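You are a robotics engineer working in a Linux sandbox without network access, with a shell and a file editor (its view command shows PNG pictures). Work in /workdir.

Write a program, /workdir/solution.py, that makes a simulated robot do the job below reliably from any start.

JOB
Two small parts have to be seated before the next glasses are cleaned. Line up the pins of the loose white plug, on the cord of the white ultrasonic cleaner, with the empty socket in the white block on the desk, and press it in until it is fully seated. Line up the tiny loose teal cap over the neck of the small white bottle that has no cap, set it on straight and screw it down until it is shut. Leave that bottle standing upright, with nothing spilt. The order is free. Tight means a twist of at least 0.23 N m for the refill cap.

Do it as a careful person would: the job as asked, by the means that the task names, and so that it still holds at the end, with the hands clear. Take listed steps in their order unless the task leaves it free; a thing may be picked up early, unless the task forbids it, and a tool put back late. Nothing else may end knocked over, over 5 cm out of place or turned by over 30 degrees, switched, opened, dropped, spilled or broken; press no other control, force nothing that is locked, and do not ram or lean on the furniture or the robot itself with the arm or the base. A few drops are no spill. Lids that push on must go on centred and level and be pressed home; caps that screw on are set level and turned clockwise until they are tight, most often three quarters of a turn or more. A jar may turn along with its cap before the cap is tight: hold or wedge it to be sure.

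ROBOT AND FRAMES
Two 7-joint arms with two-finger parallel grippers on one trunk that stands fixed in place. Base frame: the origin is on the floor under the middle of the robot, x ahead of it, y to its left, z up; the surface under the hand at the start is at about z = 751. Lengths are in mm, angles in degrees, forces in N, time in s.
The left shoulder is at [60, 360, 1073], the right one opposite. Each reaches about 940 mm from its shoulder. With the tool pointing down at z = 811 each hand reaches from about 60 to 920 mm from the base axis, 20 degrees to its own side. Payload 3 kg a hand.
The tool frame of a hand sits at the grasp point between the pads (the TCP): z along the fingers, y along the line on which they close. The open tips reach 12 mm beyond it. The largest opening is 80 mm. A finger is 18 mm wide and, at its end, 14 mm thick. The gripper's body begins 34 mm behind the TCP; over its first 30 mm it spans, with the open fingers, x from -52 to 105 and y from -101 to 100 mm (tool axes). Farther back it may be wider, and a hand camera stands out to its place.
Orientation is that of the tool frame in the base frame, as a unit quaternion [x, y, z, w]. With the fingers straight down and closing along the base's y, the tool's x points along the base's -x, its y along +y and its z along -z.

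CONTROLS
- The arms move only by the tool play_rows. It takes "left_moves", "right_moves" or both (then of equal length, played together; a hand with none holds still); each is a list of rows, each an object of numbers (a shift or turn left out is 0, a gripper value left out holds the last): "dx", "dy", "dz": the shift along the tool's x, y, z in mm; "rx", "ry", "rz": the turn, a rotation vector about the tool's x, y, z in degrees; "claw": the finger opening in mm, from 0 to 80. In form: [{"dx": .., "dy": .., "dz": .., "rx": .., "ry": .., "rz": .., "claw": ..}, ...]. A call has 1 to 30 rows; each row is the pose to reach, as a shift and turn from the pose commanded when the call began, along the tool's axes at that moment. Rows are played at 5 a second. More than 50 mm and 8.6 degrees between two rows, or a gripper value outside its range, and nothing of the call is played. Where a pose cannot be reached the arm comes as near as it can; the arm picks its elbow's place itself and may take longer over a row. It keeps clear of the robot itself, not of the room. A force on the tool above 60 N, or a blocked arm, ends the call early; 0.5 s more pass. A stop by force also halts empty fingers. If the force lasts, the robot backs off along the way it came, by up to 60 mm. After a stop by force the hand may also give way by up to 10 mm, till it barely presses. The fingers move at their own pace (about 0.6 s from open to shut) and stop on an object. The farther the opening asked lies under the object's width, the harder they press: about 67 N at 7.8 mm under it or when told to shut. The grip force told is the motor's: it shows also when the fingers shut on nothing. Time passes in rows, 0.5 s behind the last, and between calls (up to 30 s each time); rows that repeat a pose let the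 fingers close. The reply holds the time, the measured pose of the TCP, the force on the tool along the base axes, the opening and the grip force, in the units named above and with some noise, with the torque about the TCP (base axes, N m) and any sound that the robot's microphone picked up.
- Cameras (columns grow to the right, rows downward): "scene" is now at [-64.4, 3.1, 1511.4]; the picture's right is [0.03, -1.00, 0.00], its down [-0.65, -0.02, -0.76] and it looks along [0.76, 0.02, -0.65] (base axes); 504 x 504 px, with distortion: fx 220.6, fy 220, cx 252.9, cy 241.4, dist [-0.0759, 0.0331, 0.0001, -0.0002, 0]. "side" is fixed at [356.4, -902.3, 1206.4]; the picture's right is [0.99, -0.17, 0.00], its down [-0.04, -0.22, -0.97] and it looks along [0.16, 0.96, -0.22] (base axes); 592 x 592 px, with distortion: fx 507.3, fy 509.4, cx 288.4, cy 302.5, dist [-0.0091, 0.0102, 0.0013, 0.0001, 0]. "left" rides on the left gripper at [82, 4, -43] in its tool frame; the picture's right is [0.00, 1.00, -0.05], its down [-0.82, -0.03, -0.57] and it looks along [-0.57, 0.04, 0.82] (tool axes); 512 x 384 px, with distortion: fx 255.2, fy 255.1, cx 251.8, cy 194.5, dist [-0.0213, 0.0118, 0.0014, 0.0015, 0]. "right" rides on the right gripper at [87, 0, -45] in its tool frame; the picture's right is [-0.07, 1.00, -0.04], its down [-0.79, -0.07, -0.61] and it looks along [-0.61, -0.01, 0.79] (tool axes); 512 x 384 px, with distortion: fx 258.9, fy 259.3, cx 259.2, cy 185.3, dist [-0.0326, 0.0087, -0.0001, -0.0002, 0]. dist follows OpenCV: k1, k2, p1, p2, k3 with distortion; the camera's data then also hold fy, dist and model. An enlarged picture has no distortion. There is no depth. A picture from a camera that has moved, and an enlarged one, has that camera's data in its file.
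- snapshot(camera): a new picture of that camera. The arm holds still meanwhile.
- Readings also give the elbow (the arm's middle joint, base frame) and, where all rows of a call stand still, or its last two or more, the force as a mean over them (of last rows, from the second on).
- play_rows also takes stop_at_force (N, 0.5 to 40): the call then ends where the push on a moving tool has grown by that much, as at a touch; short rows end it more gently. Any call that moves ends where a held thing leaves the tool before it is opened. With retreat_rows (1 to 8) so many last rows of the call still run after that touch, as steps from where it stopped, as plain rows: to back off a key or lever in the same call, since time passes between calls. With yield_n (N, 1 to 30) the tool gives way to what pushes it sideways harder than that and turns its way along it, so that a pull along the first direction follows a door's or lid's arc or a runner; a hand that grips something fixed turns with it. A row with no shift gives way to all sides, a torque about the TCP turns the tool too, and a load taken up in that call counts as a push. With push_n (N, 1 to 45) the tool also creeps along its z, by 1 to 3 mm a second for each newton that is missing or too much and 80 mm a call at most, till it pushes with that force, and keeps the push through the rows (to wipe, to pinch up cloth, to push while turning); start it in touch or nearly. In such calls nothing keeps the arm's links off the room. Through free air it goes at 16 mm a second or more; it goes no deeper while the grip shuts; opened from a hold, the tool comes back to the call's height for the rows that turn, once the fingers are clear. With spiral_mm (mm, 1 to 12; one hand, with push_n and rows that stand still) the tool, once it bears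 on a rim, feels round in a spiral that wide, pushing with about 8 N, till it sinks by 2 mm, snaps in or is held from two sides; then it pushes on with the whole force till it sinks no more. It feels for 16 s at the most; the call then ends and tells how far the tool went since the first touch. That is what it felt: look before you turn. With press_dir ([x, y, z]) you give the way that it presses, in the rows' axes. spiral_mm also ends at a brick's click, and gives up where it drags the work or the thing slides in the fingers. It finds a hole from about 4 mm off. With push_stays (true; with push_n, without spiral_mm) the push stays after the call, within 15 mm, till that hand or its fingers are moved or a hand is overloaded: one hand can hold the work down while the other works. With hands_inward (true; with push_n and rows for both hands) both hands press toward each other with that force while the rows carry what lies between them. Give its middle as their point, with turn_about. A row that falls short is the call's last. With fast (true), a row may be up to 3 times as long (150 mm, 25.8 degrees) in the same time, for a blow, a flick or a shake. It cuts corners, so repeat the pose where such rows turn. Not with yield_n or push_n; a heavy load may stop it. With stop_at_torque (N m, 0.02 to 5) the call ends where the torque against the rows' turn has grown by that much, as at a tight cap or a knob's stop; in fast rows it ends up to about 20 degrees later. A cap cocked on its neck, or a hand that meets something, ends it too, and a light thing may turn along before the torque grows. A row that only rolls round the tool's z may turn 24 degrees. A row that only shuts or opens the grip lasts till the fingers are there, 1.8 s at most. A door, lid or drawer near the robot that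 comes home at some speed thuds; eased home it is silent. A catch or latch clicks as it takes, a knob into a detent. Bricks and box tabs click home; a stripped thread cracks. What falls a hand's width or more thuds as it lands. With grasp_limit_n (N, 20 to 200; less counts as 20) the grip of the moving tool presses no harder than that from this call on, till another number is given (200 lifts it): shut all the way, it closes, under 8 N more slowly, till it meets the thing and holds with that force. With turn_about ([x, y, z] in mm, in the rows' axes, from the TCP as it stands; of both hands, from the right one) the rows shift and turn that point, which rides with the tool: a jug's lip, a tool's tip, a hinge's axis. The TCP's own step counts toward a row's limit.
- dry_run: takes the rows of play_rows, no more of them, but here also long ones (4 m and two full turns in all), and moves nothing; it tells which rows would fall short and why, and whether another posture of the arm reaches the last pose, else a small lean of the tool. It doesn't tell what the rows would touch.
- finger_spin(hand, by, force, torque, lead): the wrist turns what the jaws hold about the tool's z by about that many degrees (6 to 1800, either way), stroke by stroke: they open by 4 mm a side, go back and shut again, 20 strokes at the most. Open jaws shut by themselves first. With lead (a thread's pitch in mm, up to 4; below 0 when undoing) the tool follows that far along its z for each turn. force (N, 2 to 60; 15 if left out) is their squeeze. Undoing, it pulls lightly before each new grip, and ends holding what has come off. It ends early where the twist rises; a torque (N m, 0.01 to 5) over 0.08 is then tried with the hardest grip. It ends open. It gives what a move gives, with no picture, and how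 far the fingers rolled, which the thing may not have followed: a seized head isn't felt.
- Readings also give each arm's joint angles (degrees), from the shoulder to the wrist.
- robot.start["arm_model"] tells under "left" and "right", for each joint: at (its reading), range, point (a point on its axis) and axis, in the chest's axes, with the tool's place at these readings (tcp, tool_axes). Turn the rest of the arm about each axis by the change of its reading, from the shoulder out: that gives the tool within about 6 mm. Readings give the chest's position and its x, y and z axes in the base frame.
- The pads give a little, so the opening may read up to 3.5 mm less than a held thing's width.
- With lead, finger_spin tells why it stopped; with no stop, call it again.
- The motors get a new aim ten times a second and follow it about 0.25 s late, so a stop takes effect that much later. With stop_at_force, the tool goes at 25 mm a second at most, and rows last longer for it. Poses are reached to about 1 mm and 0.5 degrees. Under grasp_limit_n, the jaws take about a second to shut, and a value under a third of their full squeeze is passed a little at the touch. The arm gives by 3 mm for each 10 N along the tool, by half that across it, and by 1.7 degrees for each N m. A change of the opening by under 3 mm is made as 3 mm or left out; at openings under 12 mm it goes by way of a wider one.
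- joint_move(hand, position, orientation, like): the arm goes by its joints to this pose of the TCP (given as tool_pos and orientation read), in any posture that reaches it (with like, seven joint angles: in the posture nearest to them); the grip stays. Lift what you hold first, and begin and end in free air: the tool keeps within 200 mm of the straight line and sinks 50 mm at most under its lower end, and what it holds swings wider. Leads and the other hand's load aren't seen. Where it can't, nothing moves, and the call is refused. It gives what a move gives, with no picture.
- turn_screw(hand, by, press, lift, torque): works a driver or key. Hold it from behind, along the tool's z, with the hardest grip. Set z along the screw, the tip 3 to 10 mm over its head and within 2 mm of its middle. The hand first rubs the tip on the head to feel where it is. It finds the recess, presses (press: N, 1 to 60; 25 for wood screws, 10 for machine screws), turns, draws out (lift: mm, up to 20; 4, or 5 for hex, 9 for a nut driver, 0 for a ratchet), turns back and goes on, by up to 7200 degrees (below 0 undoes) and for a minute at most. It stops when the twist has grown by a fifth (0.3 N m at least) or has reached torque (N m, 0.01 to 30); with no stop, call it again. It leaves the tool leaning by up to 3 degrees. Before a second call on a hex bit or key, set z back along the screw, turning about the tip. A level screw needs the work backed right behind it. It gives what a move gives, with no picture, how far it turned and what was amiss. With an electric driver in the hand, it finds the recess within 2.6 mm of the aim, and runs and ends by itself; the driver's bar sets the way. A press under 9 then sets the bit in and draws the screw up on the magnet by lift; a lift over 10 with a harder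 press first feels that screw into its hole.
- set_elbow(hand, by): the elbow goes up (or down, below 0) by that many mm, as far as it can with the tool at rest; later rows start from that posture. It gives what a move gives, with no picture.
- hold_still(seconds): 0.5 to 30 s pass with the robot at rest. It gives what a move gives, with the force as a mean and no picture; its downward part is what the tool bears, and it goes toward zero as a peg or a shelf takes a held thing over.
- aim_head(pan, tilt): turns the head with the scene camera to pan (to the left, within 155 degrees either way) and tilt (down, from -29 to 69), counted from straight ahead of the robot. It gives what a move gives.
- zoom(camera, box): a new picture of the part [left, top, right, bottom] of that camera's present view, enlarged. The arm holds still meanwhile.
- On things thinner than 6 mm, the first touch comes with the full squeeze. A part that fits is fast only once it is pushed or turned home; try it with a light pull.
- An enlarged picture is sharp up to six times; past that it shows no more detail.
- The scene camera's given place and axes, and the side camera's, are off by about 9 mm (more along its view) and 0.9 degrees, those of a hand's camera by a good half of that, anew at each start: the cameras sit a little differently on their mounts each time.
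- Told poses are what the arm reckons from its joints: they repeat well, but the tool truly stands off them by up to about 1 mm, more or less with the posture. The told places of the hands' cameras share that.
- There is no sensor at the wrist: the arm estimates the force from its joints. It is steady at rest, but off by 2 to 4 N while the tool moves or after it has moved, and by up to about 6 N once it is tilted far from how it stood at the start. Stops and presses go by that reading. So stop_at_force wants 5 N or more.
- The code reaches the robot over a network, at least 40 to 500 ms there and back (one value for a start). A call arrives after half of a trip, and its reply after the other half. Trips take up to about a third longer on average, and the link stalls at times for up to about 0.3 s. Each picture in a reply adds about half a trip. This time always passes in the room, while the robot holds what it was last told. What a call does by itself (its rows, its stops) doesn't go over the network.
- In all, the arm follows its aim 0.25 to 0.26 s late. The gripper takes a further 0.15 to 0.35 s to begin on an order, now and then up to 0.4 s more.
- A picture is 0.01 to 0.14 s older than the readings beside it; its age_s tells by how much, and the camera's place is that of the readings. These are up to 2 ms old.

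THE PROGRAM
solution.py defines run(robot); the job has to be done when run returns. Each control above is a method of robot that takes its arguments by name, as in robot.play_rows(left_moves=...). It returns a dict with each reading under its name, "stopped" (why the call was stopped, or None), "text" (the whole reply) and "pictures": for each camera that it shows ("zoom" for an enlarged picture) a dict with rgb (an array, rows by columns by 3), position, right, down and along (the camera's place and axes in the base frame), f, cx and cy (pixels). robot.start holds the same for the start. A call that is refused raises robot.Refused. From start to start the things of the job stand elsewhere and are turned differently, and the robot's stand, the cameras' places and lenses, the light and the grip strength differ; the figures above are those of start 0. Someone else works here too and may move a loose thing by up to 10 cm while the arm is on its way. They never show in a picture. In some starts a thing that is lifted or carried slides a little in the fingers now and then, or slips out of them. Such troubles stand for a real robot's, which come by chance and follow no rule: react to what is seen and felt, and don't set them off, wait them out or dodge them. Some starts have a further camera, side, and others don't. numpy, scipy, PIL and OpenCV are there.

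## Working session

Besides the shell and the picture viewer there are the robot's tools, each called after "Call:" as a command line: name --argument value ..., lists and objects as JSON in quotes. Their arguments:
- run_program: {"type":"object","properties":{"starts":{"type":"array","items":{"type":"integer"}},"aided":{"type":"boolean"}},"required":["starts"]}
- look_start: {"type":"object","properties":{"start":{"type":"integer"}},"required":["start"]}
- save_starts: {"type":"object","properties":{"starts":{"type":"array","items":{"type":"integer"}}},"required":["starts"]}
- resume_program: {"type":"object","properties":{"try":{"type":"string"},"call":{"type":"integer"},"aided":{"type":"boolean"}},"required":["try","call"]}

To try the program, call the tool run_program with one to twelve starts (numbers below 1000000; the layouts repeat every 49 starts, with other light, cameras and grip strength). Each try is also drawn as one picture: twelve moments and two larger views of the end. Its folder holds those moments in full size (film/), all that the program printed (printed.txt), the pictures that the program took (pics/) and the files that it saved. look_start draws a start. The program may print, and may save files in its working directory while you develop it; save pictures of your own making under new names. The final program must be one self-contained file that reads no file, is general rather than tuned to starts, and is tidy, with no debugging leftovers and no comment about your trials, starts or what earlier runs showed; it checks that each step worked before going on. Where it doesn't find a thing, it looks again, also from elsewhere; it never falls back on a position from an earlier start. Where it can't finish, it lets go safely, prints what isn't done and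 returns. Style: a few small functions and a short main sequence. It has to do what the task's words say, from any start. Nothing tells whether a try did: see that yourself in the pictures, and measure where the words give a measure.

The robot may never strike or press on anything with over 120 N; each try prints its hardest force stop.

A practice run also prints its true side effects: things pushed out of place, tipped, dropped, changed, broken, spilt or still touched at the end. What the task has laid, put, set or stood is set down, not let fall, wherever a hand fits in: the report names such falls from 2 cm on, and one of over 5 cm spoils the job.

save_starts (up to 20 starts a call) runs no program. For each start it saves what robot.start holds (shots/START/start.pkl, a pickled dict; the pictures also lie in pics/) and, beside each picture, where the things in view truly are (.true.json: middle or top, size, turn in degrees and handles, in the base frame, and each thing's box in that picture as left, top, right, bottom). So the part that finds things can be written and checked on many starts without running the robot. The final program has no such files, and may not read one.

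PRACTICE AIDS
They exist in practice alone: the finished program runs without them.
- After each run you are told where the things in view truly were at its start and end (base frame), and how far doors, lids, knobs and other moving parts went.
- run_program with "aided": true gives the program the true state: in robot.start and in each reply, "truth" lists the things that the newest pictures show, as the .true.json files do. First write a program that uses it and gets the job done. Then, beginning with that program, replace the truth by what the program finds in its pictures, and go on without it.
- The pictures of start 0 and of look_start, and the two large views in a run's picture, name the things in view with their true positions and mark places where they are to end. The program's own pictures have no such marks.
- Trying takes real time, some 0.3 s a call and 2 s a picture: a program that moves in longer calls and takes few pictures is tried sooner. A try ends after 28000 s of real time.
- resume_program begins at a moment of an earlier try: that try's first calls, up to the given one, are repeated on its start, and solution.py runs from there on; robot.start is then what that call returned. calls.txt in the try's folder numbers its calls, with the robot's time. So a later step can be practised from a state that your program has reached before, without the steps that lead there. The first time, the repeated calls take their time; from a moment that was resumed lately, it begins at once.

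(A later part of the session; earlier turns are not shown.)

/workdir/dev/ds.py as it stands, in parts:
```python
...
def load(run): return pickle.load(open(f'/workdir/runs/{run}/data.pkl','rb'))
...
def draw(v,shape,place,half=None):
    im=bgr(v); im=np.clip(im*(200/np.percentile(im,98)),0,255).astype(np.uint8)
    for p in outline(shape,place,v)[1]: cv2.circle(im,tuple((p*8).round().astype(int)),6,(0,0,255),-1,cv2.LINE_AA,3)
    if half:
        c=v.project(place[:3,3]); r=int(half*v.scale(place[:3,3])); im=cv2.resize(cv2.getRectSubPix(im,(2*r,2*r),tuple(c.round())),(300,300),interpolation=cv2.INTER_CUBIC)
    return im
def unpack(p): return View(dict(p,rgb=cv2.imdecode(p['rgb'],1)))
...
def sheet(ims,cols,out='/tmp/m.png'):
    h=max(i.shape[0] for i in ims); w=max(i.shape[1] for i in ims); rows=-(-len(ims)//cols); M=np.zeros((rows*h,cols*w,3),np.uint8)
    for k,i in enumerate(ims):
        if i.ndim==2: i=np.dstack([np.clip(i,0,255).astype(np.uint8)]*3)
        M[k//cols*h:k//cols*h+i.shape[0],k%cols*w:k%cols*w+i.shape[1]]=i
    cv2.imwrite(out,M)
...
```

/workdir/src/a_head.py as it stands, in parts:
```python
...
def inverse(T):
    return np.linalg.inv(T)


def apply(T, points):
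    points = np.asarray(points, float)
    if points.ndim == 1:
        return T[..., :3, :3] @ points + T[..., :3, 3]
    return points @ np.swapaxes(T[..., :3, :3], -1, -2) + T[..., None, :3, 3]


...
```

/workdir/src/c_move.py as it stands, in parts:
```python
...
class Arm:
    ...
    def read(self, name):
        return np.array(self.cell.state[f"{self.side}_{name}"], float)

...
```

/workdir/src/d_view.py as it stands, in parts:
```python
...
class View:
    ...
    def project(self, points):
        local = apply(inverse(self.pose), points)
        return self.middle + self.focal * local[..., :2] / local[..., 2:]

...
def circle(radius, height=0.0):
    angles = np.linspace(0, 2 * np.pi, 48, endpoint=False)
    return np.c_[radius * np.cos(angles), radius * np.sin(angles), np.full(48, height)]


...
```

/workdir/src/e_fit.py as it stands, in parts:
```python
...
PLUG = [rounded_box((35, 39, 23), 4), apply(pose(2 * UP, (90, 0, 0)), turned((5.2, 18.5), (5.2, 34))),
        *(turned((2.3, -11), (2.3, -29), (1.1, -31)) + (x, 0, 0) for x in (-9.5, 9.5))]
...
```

```bash
cd /workdir && cat dev/aid.py dev/t3.py dev/t4.py dev/mk.sh dev/mkr.sh dev/off.py dev/last.py dev/sum.py; cat /tmp/a.py /tmp/tw.py
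```

```text
import pickle, time, traceback
np.set_printoptions(precision=2,suppress=True,linewidth=220)
LOG=open('log.txt','w'); CALLS=open('long.txt','w'); DATA={}; CELL=[]; DEPTH=[0]
def log(*a):
    print(*a,file=LOG,flush=True); print(*a,file=CALLS,flush=True)
def tr(cell=None): return {k:v[-1] for k,v in DATA.get('truth',{}).items()}
def brief(x):
    if isinstance(x,Fit): return 'Fit(%.2f %s)'%(x.share,brief(x.place))
    if isinstance(x,Plan): return 'Plan(%.2f %s %s %s)'%(x.worth,x.arm.side,x.postures[0].round(),brief(x.route[-1]))
    if isinstance(x,np.ndarray) and x.shape==(4,4): return '%s z%s h%.0f'%(x[:3,3].round(1),x[:3,2].round(2),heading_of(x))
    if isinstance(x,np.ndarray) and x.size>12: return 'arr%s'%(x.shape,)
    if isinstance(x,tuple): return ' | '.join(map(brief,x))
    if isinstance(x,float): return '%.2f'%x
    return str(x)
def show(arm,tag,names=()):
    o=arm.cell.state;T=tr();h=arm.side
    log(tag,o['time'],o[h+'_tool_pos'],'F',o[h+'_wrist_force'],'gap',o[h+'_finger_gap'],*[(T[n]['centre'],T[n]['yaw'],T[n]['tilt']) for n in names if n in T])
def pack(v): return dict(rgb=cv2.imencode('.png',v.raw)[1],position=v.pose[:3,3],right=v.pose[:3,0],down=v.pose[:3,1],along=v.pose[:3,2],f=v.focal,cx=v.middle[0],cy=v.middle[1])
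def dump(): pickle.dump(DATA,open('data.pkl','wb'))
class Spy:
    def __init__(s,r): s.r=r; s.start=r.start; s.Refused=r.Refused; s.note(r.start); s.n=0
    def note(s,o):
        for t in o.get('truth',[]):
            if t['name']=='refill cap' and t['centre'][1]>380 and t['centre'][2]>800: continue
            DATA.setdefault('truth',{}).setdefault(t['name'],[]).append(t)
        return o
    def __getattr__(s,n):
        def call(**k):
            s.n+=1
            try: o=s.note(getattr(s.r,n)(**k))
            except s.Refused as e:
                log('REFUSED',s.n,n,e,np.round(k.get('like',0)),np.round(k.get('position',0)),'from',CELL and 'hand' in k and CELL[0].state[k['hand']+'_joint angles']); raise
            h=k.get('hand') or ('left' if 'left_moves' in k else 'right' if 'right_moves' in k else None)
            if h:
                extra=[l[:200] for l in o['text'].split('\n') if not l.startswith(('left_','right_','chest','head','time','right joints','left joints','stops so far'))]
                line=('   #%d'%s.n,n[:5],h[0],o['time'],o[h+'_tool_pos'],'F',o[h+'_wrist_force'],'Tz',o['left_ft_torque'][2],o['right_ft_torque'][2],'gap',o[h+'_finger_gap'],o[h+'_grasp_force'],np.round(o[h+'_joint angles']),{a:b for a,b in k.items() if a in('push_n','stop_at_force','spiral_mm')} or '',extra or '')
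                (log if (extra and n=='play_rows' and 'stop_at_force' not in k) or (o['stopped'] and n!='play_rows') else lambda *a:print(*a,file=CALLS,flush=True))(*line)
            else: print('   #%d'%s.n,n,k.get('camera',''),file=CALLS)
            return o
        return call
_vi=View.__init__
def _v(s,p,*a): _vi(s,p,*a); s.raw=np.asarray(p['rgb'],np.uint8)
View.__init__=_v
_ci=Cell.__init__
def _c(s,r): _ci(s,Spy(r)); CELL[:]=[s]
Cell.__init__=_c
def trace(name,note=None,owner=None):
    f=getattr(owner,name) if owner else globals().get(name)
    if f is None: return
    def g(*a,**k):
        t=time.process_time()
        try: r=f(*a,**k)
        except Failed as e: log('#%d'%CELL[0].robot.n,name,'FAILED',e); raise
        log('#%d'%CELL[0].robot.n,name,brief(r) if r is not None else '',(note(r,*a,**k) or '') if note else '','(%.0fs)'%(time.process_time()-t) if time.process_time()-t>5 else ''); return r
    setattr(owner,name,g) if owner else globals().__setitem__(name,g)
def store(tag,**k): DATA.setdefault(tag,[]).append(k)
def _sv(r,cell):
    DATA['desk']=cell.room.desk; DATA['corr']=cell.corrections
    return 'socket %s yaw %.1f '%(cell.room.at(11,0,80).round(1),turn_of(cell.room.desk)[2]-90)+' '.join(str(np.r_[c[:3,3],turn_of(c)].round(1)) for c in cell.corrections.values())+' n=%d'%((len(calibrate.r.fun)-18)/4)
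trace('survey',_sv)
trace('measure',lambda r,c,s,f,**k:('cap' if s is CAP else 'bottle')+' '+getattr(c,'side','scene'))
trace('fit_plug',lambda r,v,m,z:store('fit_plug',views=[pack(x) for x in v],middle=m,z=z,r=tuple(r)) or len(v))
trace('trace_cord',lambda r,room,v,p:store('cord',views=[pack(x) for x in v],plug=p,r=r,boxes=dict(room.boxes)))
trace('hook',lambda r,arm,held,mouth,h,t:'held %s turn %d depth %.1f'%(brief(held),t,(arm.tool@held)[2,3]-mouth[2]))
trace('stroke',lambda r,arm,*a:'%s gap %s F %s'%(arm.tool[:3,3].round(1),a[1],arm.other.read('wrist_force')))
for n in ('set_cap','plan_screwing','screw_cap'): trace(n)
def attempt(f,*a):
    try: f(*a); return True
    except Failed as e: log('failed',e)
    except Exception: log(traceback.format_exc())
    finally: dump()
trace('fit_cap',lambda r,v,m:store('fit_cap',views=[pack(x) for x in v],middle=m,r=tuple(r),truth=tr().get('refill cap')) or 'hollow %.2f'%fit_cap.hollow)
for n in ('rearrange_cap','plan_plugging','plan_shifting','take_plug','find_bottle'): trace(n)
PN=['ultrasonic cleaner plug']
def resumed(robot,desk,corr):
    class R:
        start=dict(robot.start); Refused=robot.Refused
        def __getattr__(s,n): return getattr(robot,n)
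    R.start['pictures']={}
    for c in ('scene','left','right'):
        o=robot.snapshot(camera=c); p=dict(R.start['pictures'],**o['pictures']); R.start.update(o); R.start['pictures']=p
    cell=Cell(R()); cell.room.desk=np.array(desk); cell.corrections={k:np.array(v) for k,v in corr.items()}
    return cell
trace('unwinding',lambda r,*a:'off %.0f score %.0f cleaner %s'%(r+unwinding.writhe+20,trace_cord.score,tr().get('ultrasonic cleaner',{}).get('centre')))
def run(robot):
    cell=Cell(robot)
    if not attempt(survey,cell): return
    attempt(find_bottle,cell)
    for k in range(3):
        if attempt(plug_in,cell): break
    for a in cell.arms: attempt(a.park)
    U=DATA.get('truth',{}).get('ultrasonic cleaner')
    if U: log('CLEANER moved',np.subtract(U[-1]['centre'],U[0]['centre']))
    cell.turn_head(120,0)
def run(robot):
    cell=resumed(robot,DESK,CORR); room=cell.room; arm=cell.left
    T=tool_pose(room.at(-150,-200,200),280,-20)
    cell.do('joint_move',hand='right',position=T[:3,3].tolist(),orientation=Rotation.from_matrix(T[:3,:3]).as_quat().tolist())
    N=['ultrasonic cleaner']
    def shot(tag):
        cell.right.view(room.at(-190,110,40),130); show(arm,tag,N)
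    G=arm.tool; cur=[0]
    def go(yaw,p):
        arm.move(shifted(swung(G,yaw*UP),room.at(*p)-G[:3,3]),12); shot('%d %s'%(yaw,p))
    z=50
    for y,p in ((75,(-240,110,z)),(145,(-200,100,z)),(145,(-170,-40,z)),(145,(-200,100,z)),(0,(-260,130,z)),(-60,(-230,110,z)),(-110,(-210,100,z)),(-170,(-200,100,z)),(-170,(-170,-40,z)),(-170,(-200,100,z)),(-110,(-200,100,z)),(0,(-260,130,z))): go(y,p)
#!/bin/bash
# mk.sh test-file [src parts...]
cd /workdir; t=$1; cat src/[a-y]_*.py dev/aid.py $t > solution.py
#!/bin/bash
# mkr.sh test-file run-folder
cd /workdir; dev/mk.sh $1
python - $2 >> solution.py <<'PY'
import sys,pickle
D=pickle.load(open(f'/workdir/runs/{sys.argv[1]}/data.pkl','rb'))
print('DESK=',D['desk'].tolist()); print('CORR=',{k:v.tolist() for k,v in D['corr'].items()})
PY
import sys,glob,pickle,os,time
sys.path.insert(0,'/workdir/dev')
from truth import things
exec(''.join(open(f).read() for f in sorted(glob.glob('/workdir/src/[a-y]_*.py'))))
np.set_printoptions(precision=2,suppress=True,linewidth=220)
class Fake:
    def __init__(s,k): s.start=pickle.load(open(f'/workdir/shots/{k}/start.pkl','rb'))
def fake(k):
    cell=Cell(Fake(k)); T=things(k); S=T['socket']
    cell.room.desk=pose(S['centre'],(0,0,S['yaw']+90))@pose((-11,0,-80))
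    for a in (cell.left,cell.right):
        Q,ok=a.kin.solve(a.read('joint angles')[None],a.rest[None]); setq(a,Q[0])
    return cell,T
def setq(a,q):
    T=a.kin.chain(np.array(q,float)[None])[0,6]@a.kin.tool; s=a.cell.state
    s[a.side+'_joint angles']=q; s[a.side+'_tool_pos']=T[:3,3]; s[a.side+'_orientation']=Rotation.from_matrix(T[:3,:3]).as_quat()
def why(a,q,claw,n=3):
    c,r=a.kin.spheres(q[None],claw); c=c[:,:-3]; r=r[:-3]; L=apply(inverse(a.cell.room.desk),c[0]); o=[]
    g=L[:,2]-r; o.append((g.min().round(),'floor',int(g.argmin())))
    for name,(lo,hi) in a.cell.room.boxes.items():
        g=length(L-np.clip(L,lo,hi))-r; o.append((g.min().round(),name,int(g.argmin())))
    return ' '.join('%s#%d:%d'%(b,c,a) for a,b,c in sorted(o)[:n])
RAISED=(0,13,17,20,22,27,28,32,33,37,43,44,47)
def guess_plug(k,T):
    t=T['ultrasonic cleaner plug']; tilt=t['tilt']*(-1 if k in RAISED else 1)
    return pose(t['centre'],t['yaw']*UP)@pose(turn=(tilt,0,0))@pose(9.5*UP)
import sys,glob,cv2; sys.path.insert(0,'/workdir/dev')
from mont import mont
run,n,cols,scale=sys.argv[1],int(sys.argv[2]),int(sys.argv[3]),float(sys.argv[4])
fs=[f for d in sorted(glob.glob('/workdir/runs/%s*'%run)) for f in sorted(glob.glob(d+'/pics/*zoom.png'))[-n:]]
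mont([cv2.imread(f)[::-1,::-1] if len(sys.argv)>5 else cv2.imread(f) for f in fs],'/tmp/m.png',cols,scale,labels=[f.split('/')[-3][9:]+' '+f[-12:-9] for f in fs])
import sys,re,glob
for d in sorted(sum([glob.glob('/workdir/runs/%s*'%a) for a in sys.argv[1:]],[])):
    out=[]
    for l in open(d+'/log.txt'):
        w=l.split()
        if len(w)<2: continue
        if w[1]=='stroke' and 'FAILED' not in l: out.append(('!' if 'gap 45' in l else '')+w[2].replace('0.','.'))
        elif w[1]=='measure' and 'FAILED' not in l: out.append(w[-2][0]+w[-1][0]+w[2][4:].replace('0.','.').replace('1.00','1'))
        elif w[1]=='hook' and 'FAILED' not in l: out.append('H'+w[-1])
        elif w[1]=='fit_plug': out.append('P'+w[2][4:])
        elif w[1]=='survey' and 'FAILED' not in l: out.append(w[-1])
        elif w[1] in('plan_screwing','set_cap','screw_cap','trace_cord'): pass
        else: out.append('<'+l.strip()[:170]+'>')
    print(d.split('/')[-1],' '.join(out))
exec(open('/workdir/dev/off.py').read())
ks=[int(a) for a in sys.argv[1:]] or sorted(int(f[17:-4]) for f in glob.glob('/workdir/dev/cord*.pkl'))
def desc(p,cord):
    if not p: return 'NONE'
    a=p.arm; g,h=a.clearance(p.postures,PLUG_CLAW); i=int(np.minimum(g,h).argmin()); G=p.route[1]
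    sw=sum(turn_of(p.route[k+1]@inverse(p.route[k]))[2] for k in (3,4,5))
    return '%.1f %s lean %.0f hind %.1f swing %.0f [%d %s] endlean %.0f h%.0f q4 %d'%(p.worth,a.side[0],np.degrees(np.arccos(-G[2,2])),hindrance(a,G,cord),sw,i,why(a,p.postures[i],PLUG_CLAW,1),np.degrees(np.arccos(-p.route[-1][2,2])),heading_of(p.route[-1]),p.postures[-1][3])
for k in ks:
    cell,T=fake(k); room=cell.room; room.note_bottle(np.array(T['refill bottle']['centre']))
    P,c=pickle.load(open(f'/workdir/dev/cord{k}.pkl','rb')); plug=room.desk@P; cord=apply(room.desk,c)
    t=time.time(); p=plan_plugging(cell,plug,cord); t1=time.time()-t
    print(k,'turn %.0f'%unwinding(room,plug,cord),'D',desc(p,cord),'%.0fs'%t1,end=' ')
    if not p or p.worth<1:
        t=time.time(); p=plan_shifting(cell,plug,cord); print('\n     S',desc(p,cord),'%.0fs'%(time.time()-t),end='')
    print(flush=True)
exec(open('/workdir/dev/ds.py').read())
ims=[]
for r in runs(*sys.argv[1:]):
    D=load(r); k=int(r.split('start')[1])%49
    for e in D.get('cord',[])[:1]:
        room=Room(); room.desk=D['desk']; views=[unpack(v) for v in e['views']]; plug=e['plug']
        if r<'030': plug=room.desk@pickle.load(open(f'/workdir/dev/cord{k}.pkl','rb'))[0]
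        if k==32:
            f=D['fit_plug'][-1]; near=[unpack(v) for v in f['views']]; plug=fit_plug(near,f['middle'],f['z']).place; print([round(o.share,2) for o in fit_plug.options])
            ims+=[draw(v,PLUG,plug,45) for v in near]
        c=trace_cord(room,views,plug)
        pickle.dump((inverse(room.desk)@plug,apply(inverse(room.desk),c)),open(f'/workdir/dev/cord{k}.pkl','wb'))
        t=unwinding(room,plug,c); print('%d: sc %.0f turn %.0f off %.0f'%(k,trace_cord.score,t,t+unwinding.writhe+20),end=' | ')
if ims: sheet(ims,4)
```

```bash
cd /workdir && cat dev/ds.py dev/truth.py dev/mont.py; ls runs | tr '\n' ' '; cat runs/036_start0/log.txt | cut -c1-260
```

```text
exec(open('/workdir/dev/off.py').read())
from mont import mont
def load(run): return pickle.load(open(f'/workdir/runs/{run}/data.pkl','rb'))
def bgr(v): return np.ascontiguousarray(np.clip(v.rgb if isinstance(v,View) else v['rgb'],0,255).astype(np.uint8)[...,::-1])
def calib(D):
    v=View(D['scene_socket'][0]); px=find_holes(v,831); P=v.on_level(px,831); sights=[('scene',v,px)]
    for cam,tag in (('left','left_socket'),('right','socket')):
        for p in D[tag]:
            v=View(p); sights.append((cam,v,find_holes(v,831)))
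    return calibrate(sights,pose(P.mean(0)-[0,0,80]))
def draw(v,shape,place,half=None):
    im=bgr(v); im=np.clip(im*(200/np.percentile(im,98)),0,255).astype(np.uint8)
    for p in outline(shape,place,v)[1]: cv2.circle(im,tuple((p*8).round().astype(int)),6,(0,0,255),-1,cv2.LINE_AA,3)
    if half:
        c=v.project(place[:3,3]); r=int(half*v.scale(place[:3,3])); im=cv2.resize(cv2.getRectSubPix(im,(2*r,2*r),tuple(c.round())),(300,300),interpolation=cv2.INTER_CUBIC)
    return im
def unpack(p): return View(dict(p,rgb=cv2.imdecode(p['rgb'],1)))
def runs(*pats): return [os.path.basename(d) for p in pats for d in sorted(glob.glob('/workdir/runs/%s*'%p))]
def sheet(ims,cols,out='/tmp/m.png'):
    h=max(i.shape[0] for i in ims); w=max(i.shape[1] for i in ims); rows=-(-len(ims)//cols); M=np.zeros((rows*h,cols*w,3),np.uint8)
    for k,i in enumerate(ims):
        if i.ndim==2: i=np.dstack([np.clip(i,0,255).astype(np.uint8)]*3)
        M[k//cols*h:k//cols*h+i.shape[0],k%cols*w:k%cols*w+i.shape[1]]=i
    cv2.imwrite(out,M)
def label(im,t): cv2.putText(im,t,(3,14),0,0.45,(0,255,255),1,cv2.LINE_AA); return im
import json,glob,pickle
def things(s):
    out={}
    for f in glob.glob(f'/workdir/shots/{s}/pics/*.true.json'):
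        for t in json.load(open(f))['things']:
            n=t['name']
            if n=='refill cap' and t['centre'][2]>800: n='other cap'
            if n in out and out[n]['centre']!=t['centre']: n=n+'2'
            out[n]=t
    return out
if __name__=='__main__':
    names=set()
    for s in range(60):
        T=things(s); names|=set(T)
        def f(n):
            t=T.get(n)
            if not t: return 'None'
            return '%s %s y%d t%d'%([int(x) for x in t['centre']],[int(x) for x in t['size']],t['yaw'],t['tilt'])
        print(s,'P',f('ultrasonic cleaner plug'),'S',f('socket'),'B',f('refill bottle'),'C',f('refill cap'))
    print(names)
    for s in range(60):
        T=things(s)
        print(s,'U',f('ultrasonic cleaner'),'K',f('keyboard'),'O',f('other cap'), T.get('ultrasonic cleaner cord',{}).get('top_z'))
import sys,cv2,numpy as np
def mont(files,out,cols=3,scale=1.0,crop=None,labels=None):
    ims=[]
    for i,f in enumerate(files):
        im=cv2.imread(f) if isinstance(f,str) else f
        if im is None: continue
        if crop: im=im[crop[1]:crop[3],crop[0]:crop[2]]
        if scale!=1: im=cv2.resize(im,None,fx=scale,fy=scale,interpolation=cv2.INTER_CUBIC if scale>1 else cv2.INTER_AREA)
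        im=im.copy()
        lab=labels[i] if labels else (f[-30:] if isinstance(f,str) else '')
        cv2.putText(im,str(lab),(3,12),0,0.4,(0,255,255),1)
        ims.append(im)
    h=max(i.shape[0] for i in ims);w=max(i.shape[1] for i in ims)
    rows=(len(ims)+cols-1)//cols
    M=np.zeros((rows*h,cols*w,3),np.uint8)
    for k,i in enumerate(ims):
        M[k//cols*h:k//cols*h+i.shape[0],k%cols*w:k%cols*w+i.shape[1]]=i
    cv2.imwrite(out,M)
if __name__=='__main__':
    mont(sys.argv[4:],sys.argv[1],int(sys.argv[2]),float(sys.argv[3]))
002_start1 005_start0 006_start0 006_start1 006_start10 006_start2 006_start33 006_start36 007_start0 008_start0 009_start17 010_start17 011_start17 012_start38 013_start38 014_start23 014_start28 014_start33 014_start45 015_start17 016_start17 017_start38 017_start5 018_start38 019_start0 019_start20 019_start28 019_start38 020_start0 021_start0 022_start0 023_start0 023_start38 024_start0 024_start38 025_start0 025_start38 026_start0 027_start13 027_start32 028_start13 028_start32 029_start106 029_start107 029_start121 029_start131 029_start132 029_start133 029_start134 029_start138 029_start140 029_start143 029_start144 029_start99 030_start0 030_start3 030_start38 030_start4 031_start3 032_start3 033_start3 034_start3 035_start3 036_start0 036_start3 036_start38 036_start4 #54 survey  socket [ 844.9 -198.6  831.2] yaw -86.1 [  0.5  -0.6 -17.5   0.3   0.4   0.4] [  0.6  -3.4 -11.6   0.    0.4  -0.3] [ 3.1 -4.6 -1.9  0.4 -0.1  0.2] n=10 (6s)
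#56 measure Fit(0.83 [307.9 176.8 751.2] z[0. 0. 1.] h180) bottle scene 
#57 find_bottle [307.87 176.83 751.22] | False  
#76 fit_plug Fit(1.12 [599.5 -14.7 782.2] z[ 0.21 -0.22  0.95] h42) 4 
#76 trace_cord arr(120, 3)  
#81 unwinding -307.63 off -8 score 75 cleaner [622.0, 183.0, 794.0] 
#81 plan_plugging   
#81 unwinding -307.63 off -8 score 75 cleaner [622.0, 183.0, 794.0] 
#81 plan_shifting Plan(-0.55 right [ 26.  31.   7. 107.  -9.  43. -92.] [ 615.2 -218.3  832.3] z[ 0.21  0.74 -0.64] h74)  
  confirm plug 0.91 [ 0.36 -0.9   1.04] [-0.78  0.87 -0.15]
  confirm plug 0.87 [ 0.38 -0.63  1.01] [ 0.96  3.49 -0.18]
#102 take_plug FAILED the fingers missed what they should take
failed the fingers missed what they should take
#125 fit_plug Fit(1.13 [436.8 -12.3 777.8] z[-0.1  -0.66  0.74] h20) 4 
#125 trace_cord arr(120, 3)  
#130 unwinding 433.59 off 104 score 19 cleaner [572.0, 154.0, 794.0] 
#130 plan_plugging   
#130 unwinding 433.59 off 104 score 19 cleaner [572.0, 154.0, 794.0] 
#130 plan_shifting Plan(-2.16 right [  2.  17.  26. 145. 108.  36.  20.] [ 638.8 -132.3  852.6] z[-0.1  -0.41 -0.91] h76)  (16s)
  confirm plug 0.31 [ 1.78 -0.29  0.39] [ 1.66  4.49 -2.83]
#139 take_plug FAILED the plug is no longer where it was seen
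failed the plug is no longer where it was seen
#163 fit_plug Fit(1.13 [446.7   9.7 778.1] z[-0.28 -0.61  0.74] h10) 4 
#163 trace_cord arr(120, 3)  
#168 unwinding 443.50 off 95 score 17 cleaner [572.0, 154.0, 794.0] 
#168 plan_plugging   
#168 unwinding 443.50 off 95 score 17 cleaner [572.0, 154.0, 794.0] 
#168 plan_shifting   (18s)
#168 take_plug FAILED no arm can get there
failed no arm can get there
CLEANER moved [-50. -29.   0.]
```

View /workdir/start0/pics/000_scene.png

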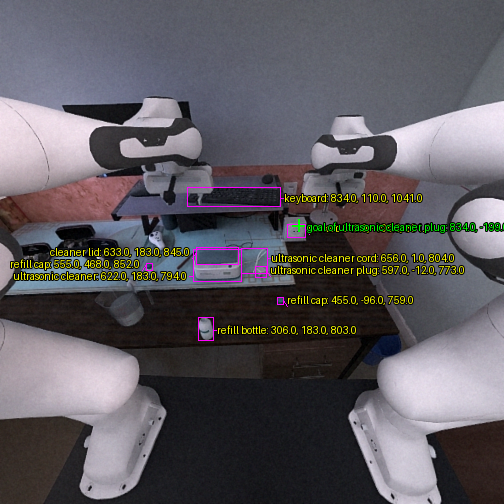

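```bash
cd /workdir && cat > /tmp/v.py <<'E'
exec(open('/workdir/dev/ds.py').read())
D=load(sys.argv[1]); e=D['cord'][int(sys.argv[2]) if len(sys.argv)>2 else 0]
ims=[]
for p in e['views']:
    v=unpack(p); im=draw(v,PLUG,e['plug'])
    for q in v.project(e['r'])[::3]: cv2.circle(im,tuple(q.round().astype(int)),1,(0,255,0),-1)
    ims.append(im)
sheet(ims,2)
print(apply(inverse(D['desk']),e['r'])[::6].round().astype(int).tolist())
print(inverse(D['desk'])@e['plug'])
E
python /tmp/v.py 036_start0
```

```text
[[-237, 221, 42], [-243, 230, 50], [-245, 231, 67], [-236, 224, 81], [-221, 217, 90], [-203, 212, 94], [-185, 205, 96], [-168, 195, 98], [-152, 184, 96], [-138, 173, 89], [-125, 167, 76], [-116, 165, 60], [-112, 169, 42], [-112, 180, 27], [-116, 194, 15], [-122, 210, 5], [-129, 227, 3], [-136, 245, 5], [-143, 263, 8], [-154, 279, 12]]
[[  -0.79    0.58    0.19 -221.34]
 [  -0.61   -0.75   -0.24  200.16]
 [   0.01   -0.3     0.95   30.99]
 [   0.      0.      0.      1.  ]]
```

View /tmp/m.png

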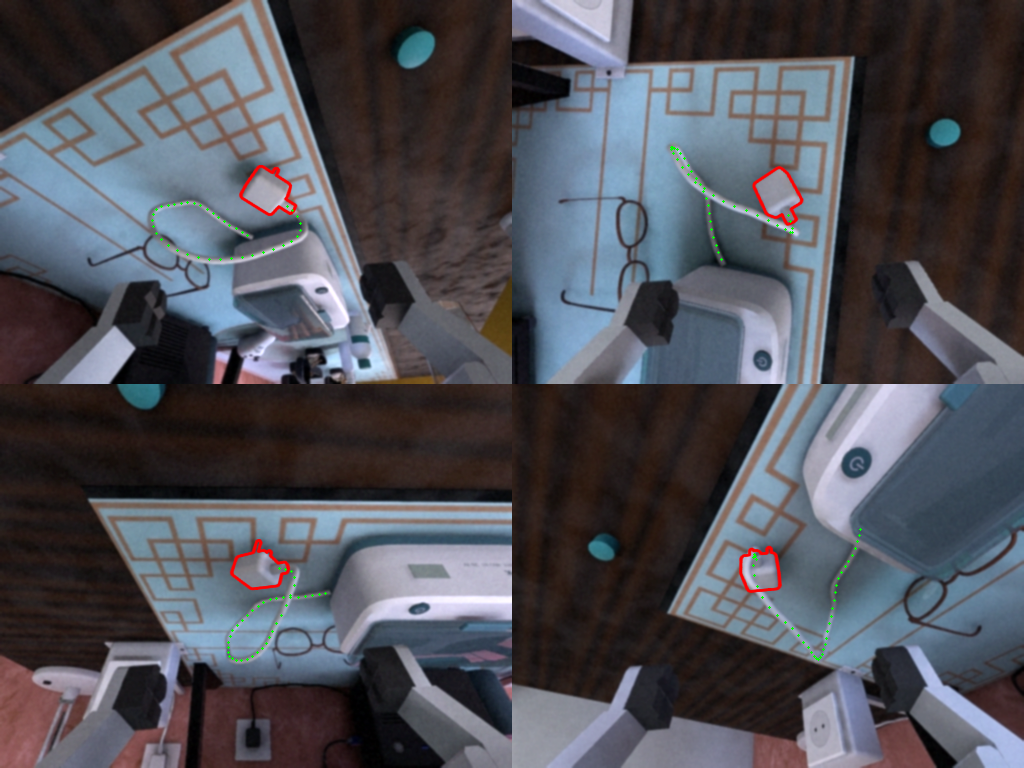

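```bash
cd /workdir && python /tmp/v.py 029_start99 && cp /tmp/m.png /tmp/m1.png && python /tmp/v.py 029_start131 && python -c "
import cv2,numpy as np
a=cv2.imread('/tmp/m1.png');b=cv2.imread('/tmp/m.png');cv2.imwrite('/tmp/m.png',cv2.resize(np.vstack([a,b]),None,fx=0.85,fy=0.85,interpolation=cv2.INTER_AREA))"
```

```text
[[-105, 192, 30], [-104, 204, 9], [-104, 222, 57], [-102, 201, 15], [-99, 198, 18], [-96, 195, 15], [-93, 192, 12], [-93, 195, 15], [-90, 189, 18], [-90, 195, 9], [-87, 186, 15], [-87, 189, 18], [-84, 183, 9], [-84, 186, 9], [-82, 177, 15], [-81, 180, 21], [-81, 186, 9], [-79, 176, 12], [-78, 179, 12], [-78, 182, 15], [-76, 173, 24], [-76, 176, 21], [-73, 170, 15], [-73, 173, 12], [-73, 176, 15], [-70, 167, 24], [-70, 170, 24], [-67, 164, 18], [-67, 167, 24], [-64, 164, 15], [-64, 167, 15], [-61, 164, 12], [-58, 161, 18], [-58, 164, 24], [-55, 163, 21], [-52, 160, 27], [-49, 160, 18], [-46, 157, 24], [-43, 157, 15], [-43, 160, 21], [-40, 154, 27], [-40, 157, 27], [-37, 151, 24], [-37, 157, 15], [-37, 85, 126], [-34, 151, 24], [-34, 154, 24], [-34, 157, 24], [-34, 85, 132], [-32, 151, 21], [-31, 154, 15], [-31, 154, 33], [-31, 160, 69], [-29, 150, 24], [-29, 150, 42], [-28, 153, 30], [-26, 147, 15], [-26, 150, 21], [-25, 153, 24], [-23, 147, 30], [-23, 150, 33], [-20, 147, 33], [-19, 153, 27], [-17, 150, 21], [-16, 153, 27], [-14, 150, 24], [-11, 147, 24], [-11, 150, 24], [-10, 153, 30], [-8, 150, 24], [-7, 153, 30], [-5, 149, 24], [-4, 164, 63], [-2, 149, 21], [-1, 152, 27], [1, 149, 33], [4, 149, 30], [7, 128, 63], [8, 152, 21], [10, 140, 45], [11, 152, 21], [11, 152, 39], [13, 131, 69], [13, 146, 30], [13, 149, 30], [14, 152, 30], [14, 155, 36], [16, 125, 63], [16, 143, 45], [16, 149, 21], [17, 152, 21], [17, 155, 27], [17, 92, 60], [19, 137, 51], [19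, 146, 30], [19, 149, 27], [20, 152, 27], [20, 155, 33], [21, 106, 51], [22, 139, 15], [22, 148, 15], [23, 151, 21], [23, 154, 24], [23, 154, 42], [23, 82, 39], [25, 124, 24], [25, 130, 42], [25, 142, 12], [25, 148, 15], [26, 151, 24], [26, 154, 27], [26, 157, 36], [27, 103, 48], [28, 127, 33], [28, 136, 9], [28, 145, 12], [28, 148, 21], [29, 151, 27], [29, 154, 30], [30, 100, 42], [30, 121, 9], [31, 124, 39], [31, 130, 39], [31, 142, 15], [31, 148, 15], [32, 151, 27], [32, 154, 33], [32, 160, 36], [33, 118, 33], [34, 124, 30], [34, 130, 36], [34, 148, 15], [35, 151, 27], [35, 154, 33], [35, 160, 36], [36, 118, 21], [37, 124, 21], [37, 130, 21], [38, 151, 15], [38, 154, 21], [38, 157, 30], [39, 115, 18], [39, 124, 12], [40, 127, 15], [40, 130, 18], [40, 148, 12], [41, 151, 18], [41, 154, 27], [42, 175, 48], [42, 121, 9], [43, 127, 9], [44, 151, 12], [44, 154, 21], [44, 157, 27], [45, 178, 45], [47, 153, 15], [47, 156, 24], [47, 159, 33], [50, 150, 12], [50, 153, 21], [50, 156, 30], [50, 162, 30], [53, 153, 15], [53, 156, 24], [53, 159, 27], [53, 162, 30], [54, 177, 36], [56, 156, 21], [56, 159, 27], [56, 165, 30], [59, 156, 18], [59, 159, 27], [59, 165, 27], [60, 177, 33], [62, 162, 18], [62, 165, 24], [63, 177, 33], [65, 162, 27], [68, 162, 21], [68, 165, 27], [70, 201, 9], [71, 167, 24], [74, 167, 18], [75, 197, 9], [77, 173, 21], [80, 173, 18]]
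[[  0.24  -0.81   0.53  25.86]
 [  0.96   0.26  -0.04 209.31]
 [ -0.11   0.52   0.85  28.96]
 [  0.     0.     0.     1.  ]]
[[-95, 168, 126], [-95, 177, 111], [-92, 168, 126], [-92, 171, 129], [-92, 177, 114], [-89, 174, 120], [-89, 180, 114], [-86, 180, 111], [-83, 180, 111], [-80, 180, 114], [-77, 183, 111], [-74, 186, 105], [-71, 189, 102], [-68, 192, 99], [-65, 198, 90], [-50, 192, 84], [-50, 198, 81], [-47, 195, 78], [-47, 201, 69], [-47, 204, 72], [-44, 195, 72], [-44, 201, 60], [-44, 204, 66], [-44, 207, 69], [-41, 192, 72], [-41, 204, 51], [-41, 207, 54], [-41, 210, 54], [-41, 213, 51], [-37, 81, 15], [-38, 207, 45], [-38, 210, 48], [-38, 213, 48], [-38, 216, 48], [-34, 57, 105], [-34, 66, 111], [-35, 207, 42], [-35, 210, 48], [-35, 216, 33], [-32, 207, 42], [-32, 216, 30], [-23, 216, 30], [-17, 213, 21], [-17, 216, 27], [-14, 217, 24], [-11, 214, 27], [-8, 211, 27], [-8, 217, 21], [-5, 211, 24], [-2, 205, 30], [-2, 211, 18], [-2, 214, 24], [1, 205, 27], [1, 211, 21], [4, 202, 24], [4, 205, 27], [4, 211, 15], [7, 199, 27], [7, 205, 18], [7, 208, 18], [10, 205, 18], [14, 67, 15], [17, 67, 21], [17, 70, 18], [20, 67, 15], [20, 70, 12], [20, 70, 33], [23, 67, 24], [23, 70, 21], [26, 67, 12], [26, 67, 30], [26, 70, 27], [29, 67, 18], [29, 70, 12], [29, 70, 30], [32, 67, 21], [32, 70, 12], [32, 70, 39], [35, 67, 27], [35, 70, 18]]
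[[ -0.47   0.88  -0.1   35.19]
 [ -0.87  -0.45   0.21 187.91]
 [  0.14   0.18   0.97  31.6 ]
 [  0.     0.     0.     1.  ]]
```

View /tmp/m.png

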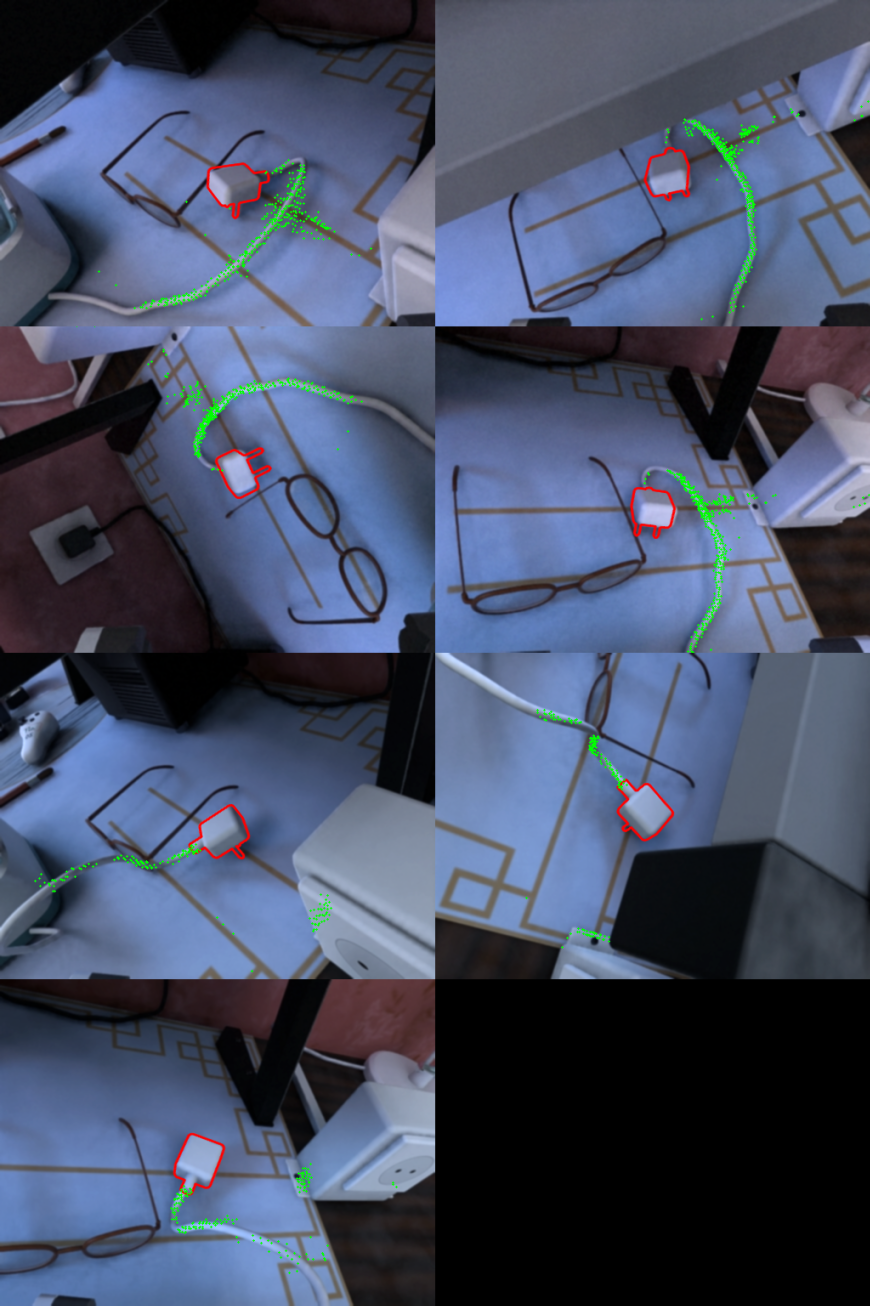

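```bash
cd /workdir && cat runs/036_start38/log.txt | cut -c1-330; grep -h "heard\|stop" runs/036_start3/long.txt runs/036_start4/long.txt | sed 's/.*\] *\({.*}\)\? *\[\x27/\1 /' | cut -c1-250 | sort | uniq -c | sort -rn | head -20
```

```text
#61 survey  socket [ 782.9 -135.2  823.4] yaw -92.8 [ 2.4  1.5  0.3 -0.5  0.8 -0.3] [ 3.3 -1.3  7.7  0.3  0.3 -0.1] [-0.1 -1.7 12.5  0.1 -0.2 -0.3] n=11 (7s)
#63 measure Fit(1.00 [389.9 159.1 743.4] z[0. 0. 1.] h180) bottle scene 
#64 find_bottle [389.88 159.1  743.39] | False  
#86 fit_plug Fit(0.52 [384.2 149.4 758.5] z[-0.31 -0.95  0.08] h-109) 4 
#104 fit_plug Fit(1.18 [586.5  17.3 772.7] z[ 0.41 -0.23  0.88] h-120) 4 
#104 trace_cord arr(120, 3)  
#109 unwinding -152.53 off 68 score 37 cleaner [604.0, 268.0, 785.0] 
#109 plan_plugging Plan(2.56 left [ 23.  32.  10. 107.  -7.  44.   7.] [ 754.2 -133.7  826.5] z[ 0.9  -0.04 -0.44] h-3)  
  confirm plug 0.96 [-0.2  -0.28 -0.53] [-0.11 -0.28 -0.49]
  confirm plug 0.97 [-0.51 -0.24 -0.72] [-0.59 -0.43 -0.54]
#128 take_plug   
  in hand 0.97 [ 1.6   0.09 -1.63] [-0.52 -0.12 -0.3 ]
  near 203.9 [725.7, -131.4, 826.8] F [-0.4, 0.8, -2.2] gap 36.0 ([743.0, -132.0, 823.0], -93.0, 90) ([783.0, -135.0, 823.0], -93.0, 90)
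  touch 12.0 207.0 [740.6, -133.1, 826.6] F [0.0, -1.1, -1.7] gap 36.0 ([758.0, -133.0, 823.0], -93.0, 90)
  in 7.4 208.7 [745.2, -133.2, 826.7] F [-4.8, 0.6, 1.2] gap 36.0 ([762.0, -134.0, 823.0], -93.0, 90)
  press with left [ 677.1 -129.9  824.4] z[ 0.99 -0.05 -0.09] h-3 [[  53.   57.   -8.   86. -123.   56.  -26.]
 [  46.   69.   -8.   64. -122.   47.  -34.]]
  touch [-32.17   0.    80.34] 222.1 [727.9, -132.4, 824.8] F [-1.3, 1.0, 0.4] gap 0.0 ([763.0, -134.0, 824.0], -92.0, 88)
  press 15 [-30.71  -1.13  79.74] 225.2 [729.3, -133.6, 824.2] F [-14.4, 4.6, 0.0] gap 0.0 ([764.0, -134.0, 823.0], -91.0, 89)
   #148 play_ l 228.3 [734.7, -133.7, 823.3] F [-28.6, 12.3, 3.9] Tz 0.1 0.0 gap 0.0 6.0 [  48.   65.   -8.   71. -123.   50.  -31.] {'push_n': 30} ['heard: snap']
  press 30 [-25.3   -0.92  78.94] 228.3 [734.7, -133.7, 823.3] F [-28.6, 12.3, 3.9] gap 0.0 ([769.0, -135.0, 823.0], -91.0, 90)
  press 45 [-24.81  -0.57  78.97] 231.4 [735.2, -133.4, 823.3] F [-45.0, 21.1, 7.7] gap 0.0 ([770.0, -134.0, 823.0], -92.0, 90)
  after 233.5 [694.6, -129.8, 826.8] F [1.2, 1.2, -0.8] gap 0.0 ([770.0, -134.0, 823.0], -92.0, 90) ([783.0, -135.0, 823.0], -93.0, 90)
CLEANER moved [0. 0. 0.]
      2 {'push_n': 30} heard: snap']
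      1  stopped in row 8 (right hand): the held thing left the tool; the commanded pose is now the measured one']
      1  stopped in row 5 (right hand): the held thing left the tool; the commanded pose is now the measured one']
      1    #96 play_ r 131.7 [774.0, -26.1, 807.5] F [1.5, 0.0, 3.8] Tz 0.05 0.14 gap 60.0 0.0 [ -12.   72.   51.   76.  -56.   38. -185.] {'stop_at_force': 12} 
      1    #205 play_ r 271.0 [792.6, -129.0, 832.5] F [-1.8, 1.2, -0.3] Tz -0.08 0.03 gap 0.0 0.0 [  17.   48.    1.   90. -145.   26.  -26.] {'stop_at_force': 6} ["stopped in row 20 (right hand): the force on the tool changed by as much as was asked; the c
      1    #200 play_ r 256.7 [812.6, -128.1, 831.5] F [-9.0, 3.0, 1.2] Tz -0.12 -0.06 gap 36.1 42.1 [  17.   53.   -3.   80. -126.   13.  -44.] {'stop_at_force': 15} 
      1    #199 play_ r 254.9 [807.6, -128.3, 831.3] F [-2.8, 0.6, 1.3] Tz -0.12 0.15 gap 36.1 42.2 [  17.   52.   -2.   81. -128.   14.  -42.] {'stop_at_force': 8} ["stopped in row 12 (right hand): the force on the tool changed by as much as was asked; the 
      1    #182 play_ r 226.2 [583.6, -12.7, 784.1] F [-0.9, -0.1, 1.3] Tz -0.06 0.32 gap 60.2 0.1 [ 50.  40. -15. 107.   2.  35.  99.] {'stop_at_force': 12} 
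      1    #180 play_ r 266.1 [847.5, -164.4, 824.7] F [5.7, 0.4, 2.1] Tz 0.1 0.18 gap 0.0 13.6 [  45.   66.  -36.   81. -141.   37.    5.] {'stop_at_force': 6} ["stopped in row 21 (right hand): the force on the tool changed by as much as was asked; the comm
      1    #176 play_ r 219.5 [580.6, -7.7, 816.0] F [-0.6, 0.4, 0.2] Tz -0.03 0.11 gap 60.2 0.1 [ 51.  37. -16. 108.   1.  38. 100.] {'stop_at_force': 12} 
      1    #171 play_ r 246.6 [866.7, -166.5, 826.0] F [-7.1, -2.6, -0.7] Tz 0.05 0.23 gap 36.2 26.1 [ 35.  66. -27.  81.   8.  -8.  26.] {'stop_at_force': 15} 
      1    #170 play_ r 245.0 [864.3, -166.4, 825.9] F [5.8, -0.7, -1.9] Tz 0.06 0.2 gap 36.2 25.7 [ 35.  66. -27.  82.   8.  -9.  26.] {'stop_at_force': 8} ["stopped in row 12 (right hand): the force on the tool changed by as much as was asked; the commande
      1    #156 play_ r 219.6 [733.5, -19.7, 778.9] F [2.6, -0.3, 1.3] Tz 0.02 0.21 gap 60.2 0.1 [   3.   59.   28.   82.  -31.   33. -185.] {'stop_at_force': 12} 
      1    #150 play_ r 213.0 [729.2, -25.9, 810.4] F [1.8, -0.9, 1.9] Tz 0.03 0.21 gap 60.2 0.0 [   2.   55.   29.   86.  -30.   34. -185.] {'stop_at_force': 12} 
      1    #116 play_ r 144.6 [570.7, -4.7, 784.4] F [-0.5, 0.3, 1.2] Tz -0.08 0.2 gap 59.9 0.0 [ 42.  38.  -7. 110.   6.  33.  98.] {'stop_at_force': 12} 
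      1    #110 play_ r 138.0 [570.8, -4.0, 816.2] F [-1.7, -0.3, 1.8] Tz -0.06 0.26 gap 59.9 0.1 [ 42.  34.  -8. 110.   6.  36.  98.] {'stop_at_force': 12} 
      1    #102 play_ r 138.3 [781.8, -16.8, 777.7] F [-0.2, -0.9, 2.9] Tz 0.03 0.17 gap 60.0 0.1 [  -8.   76.   49.   69.  -56.   38. -187.] {'stop_at_force': 12} 
```

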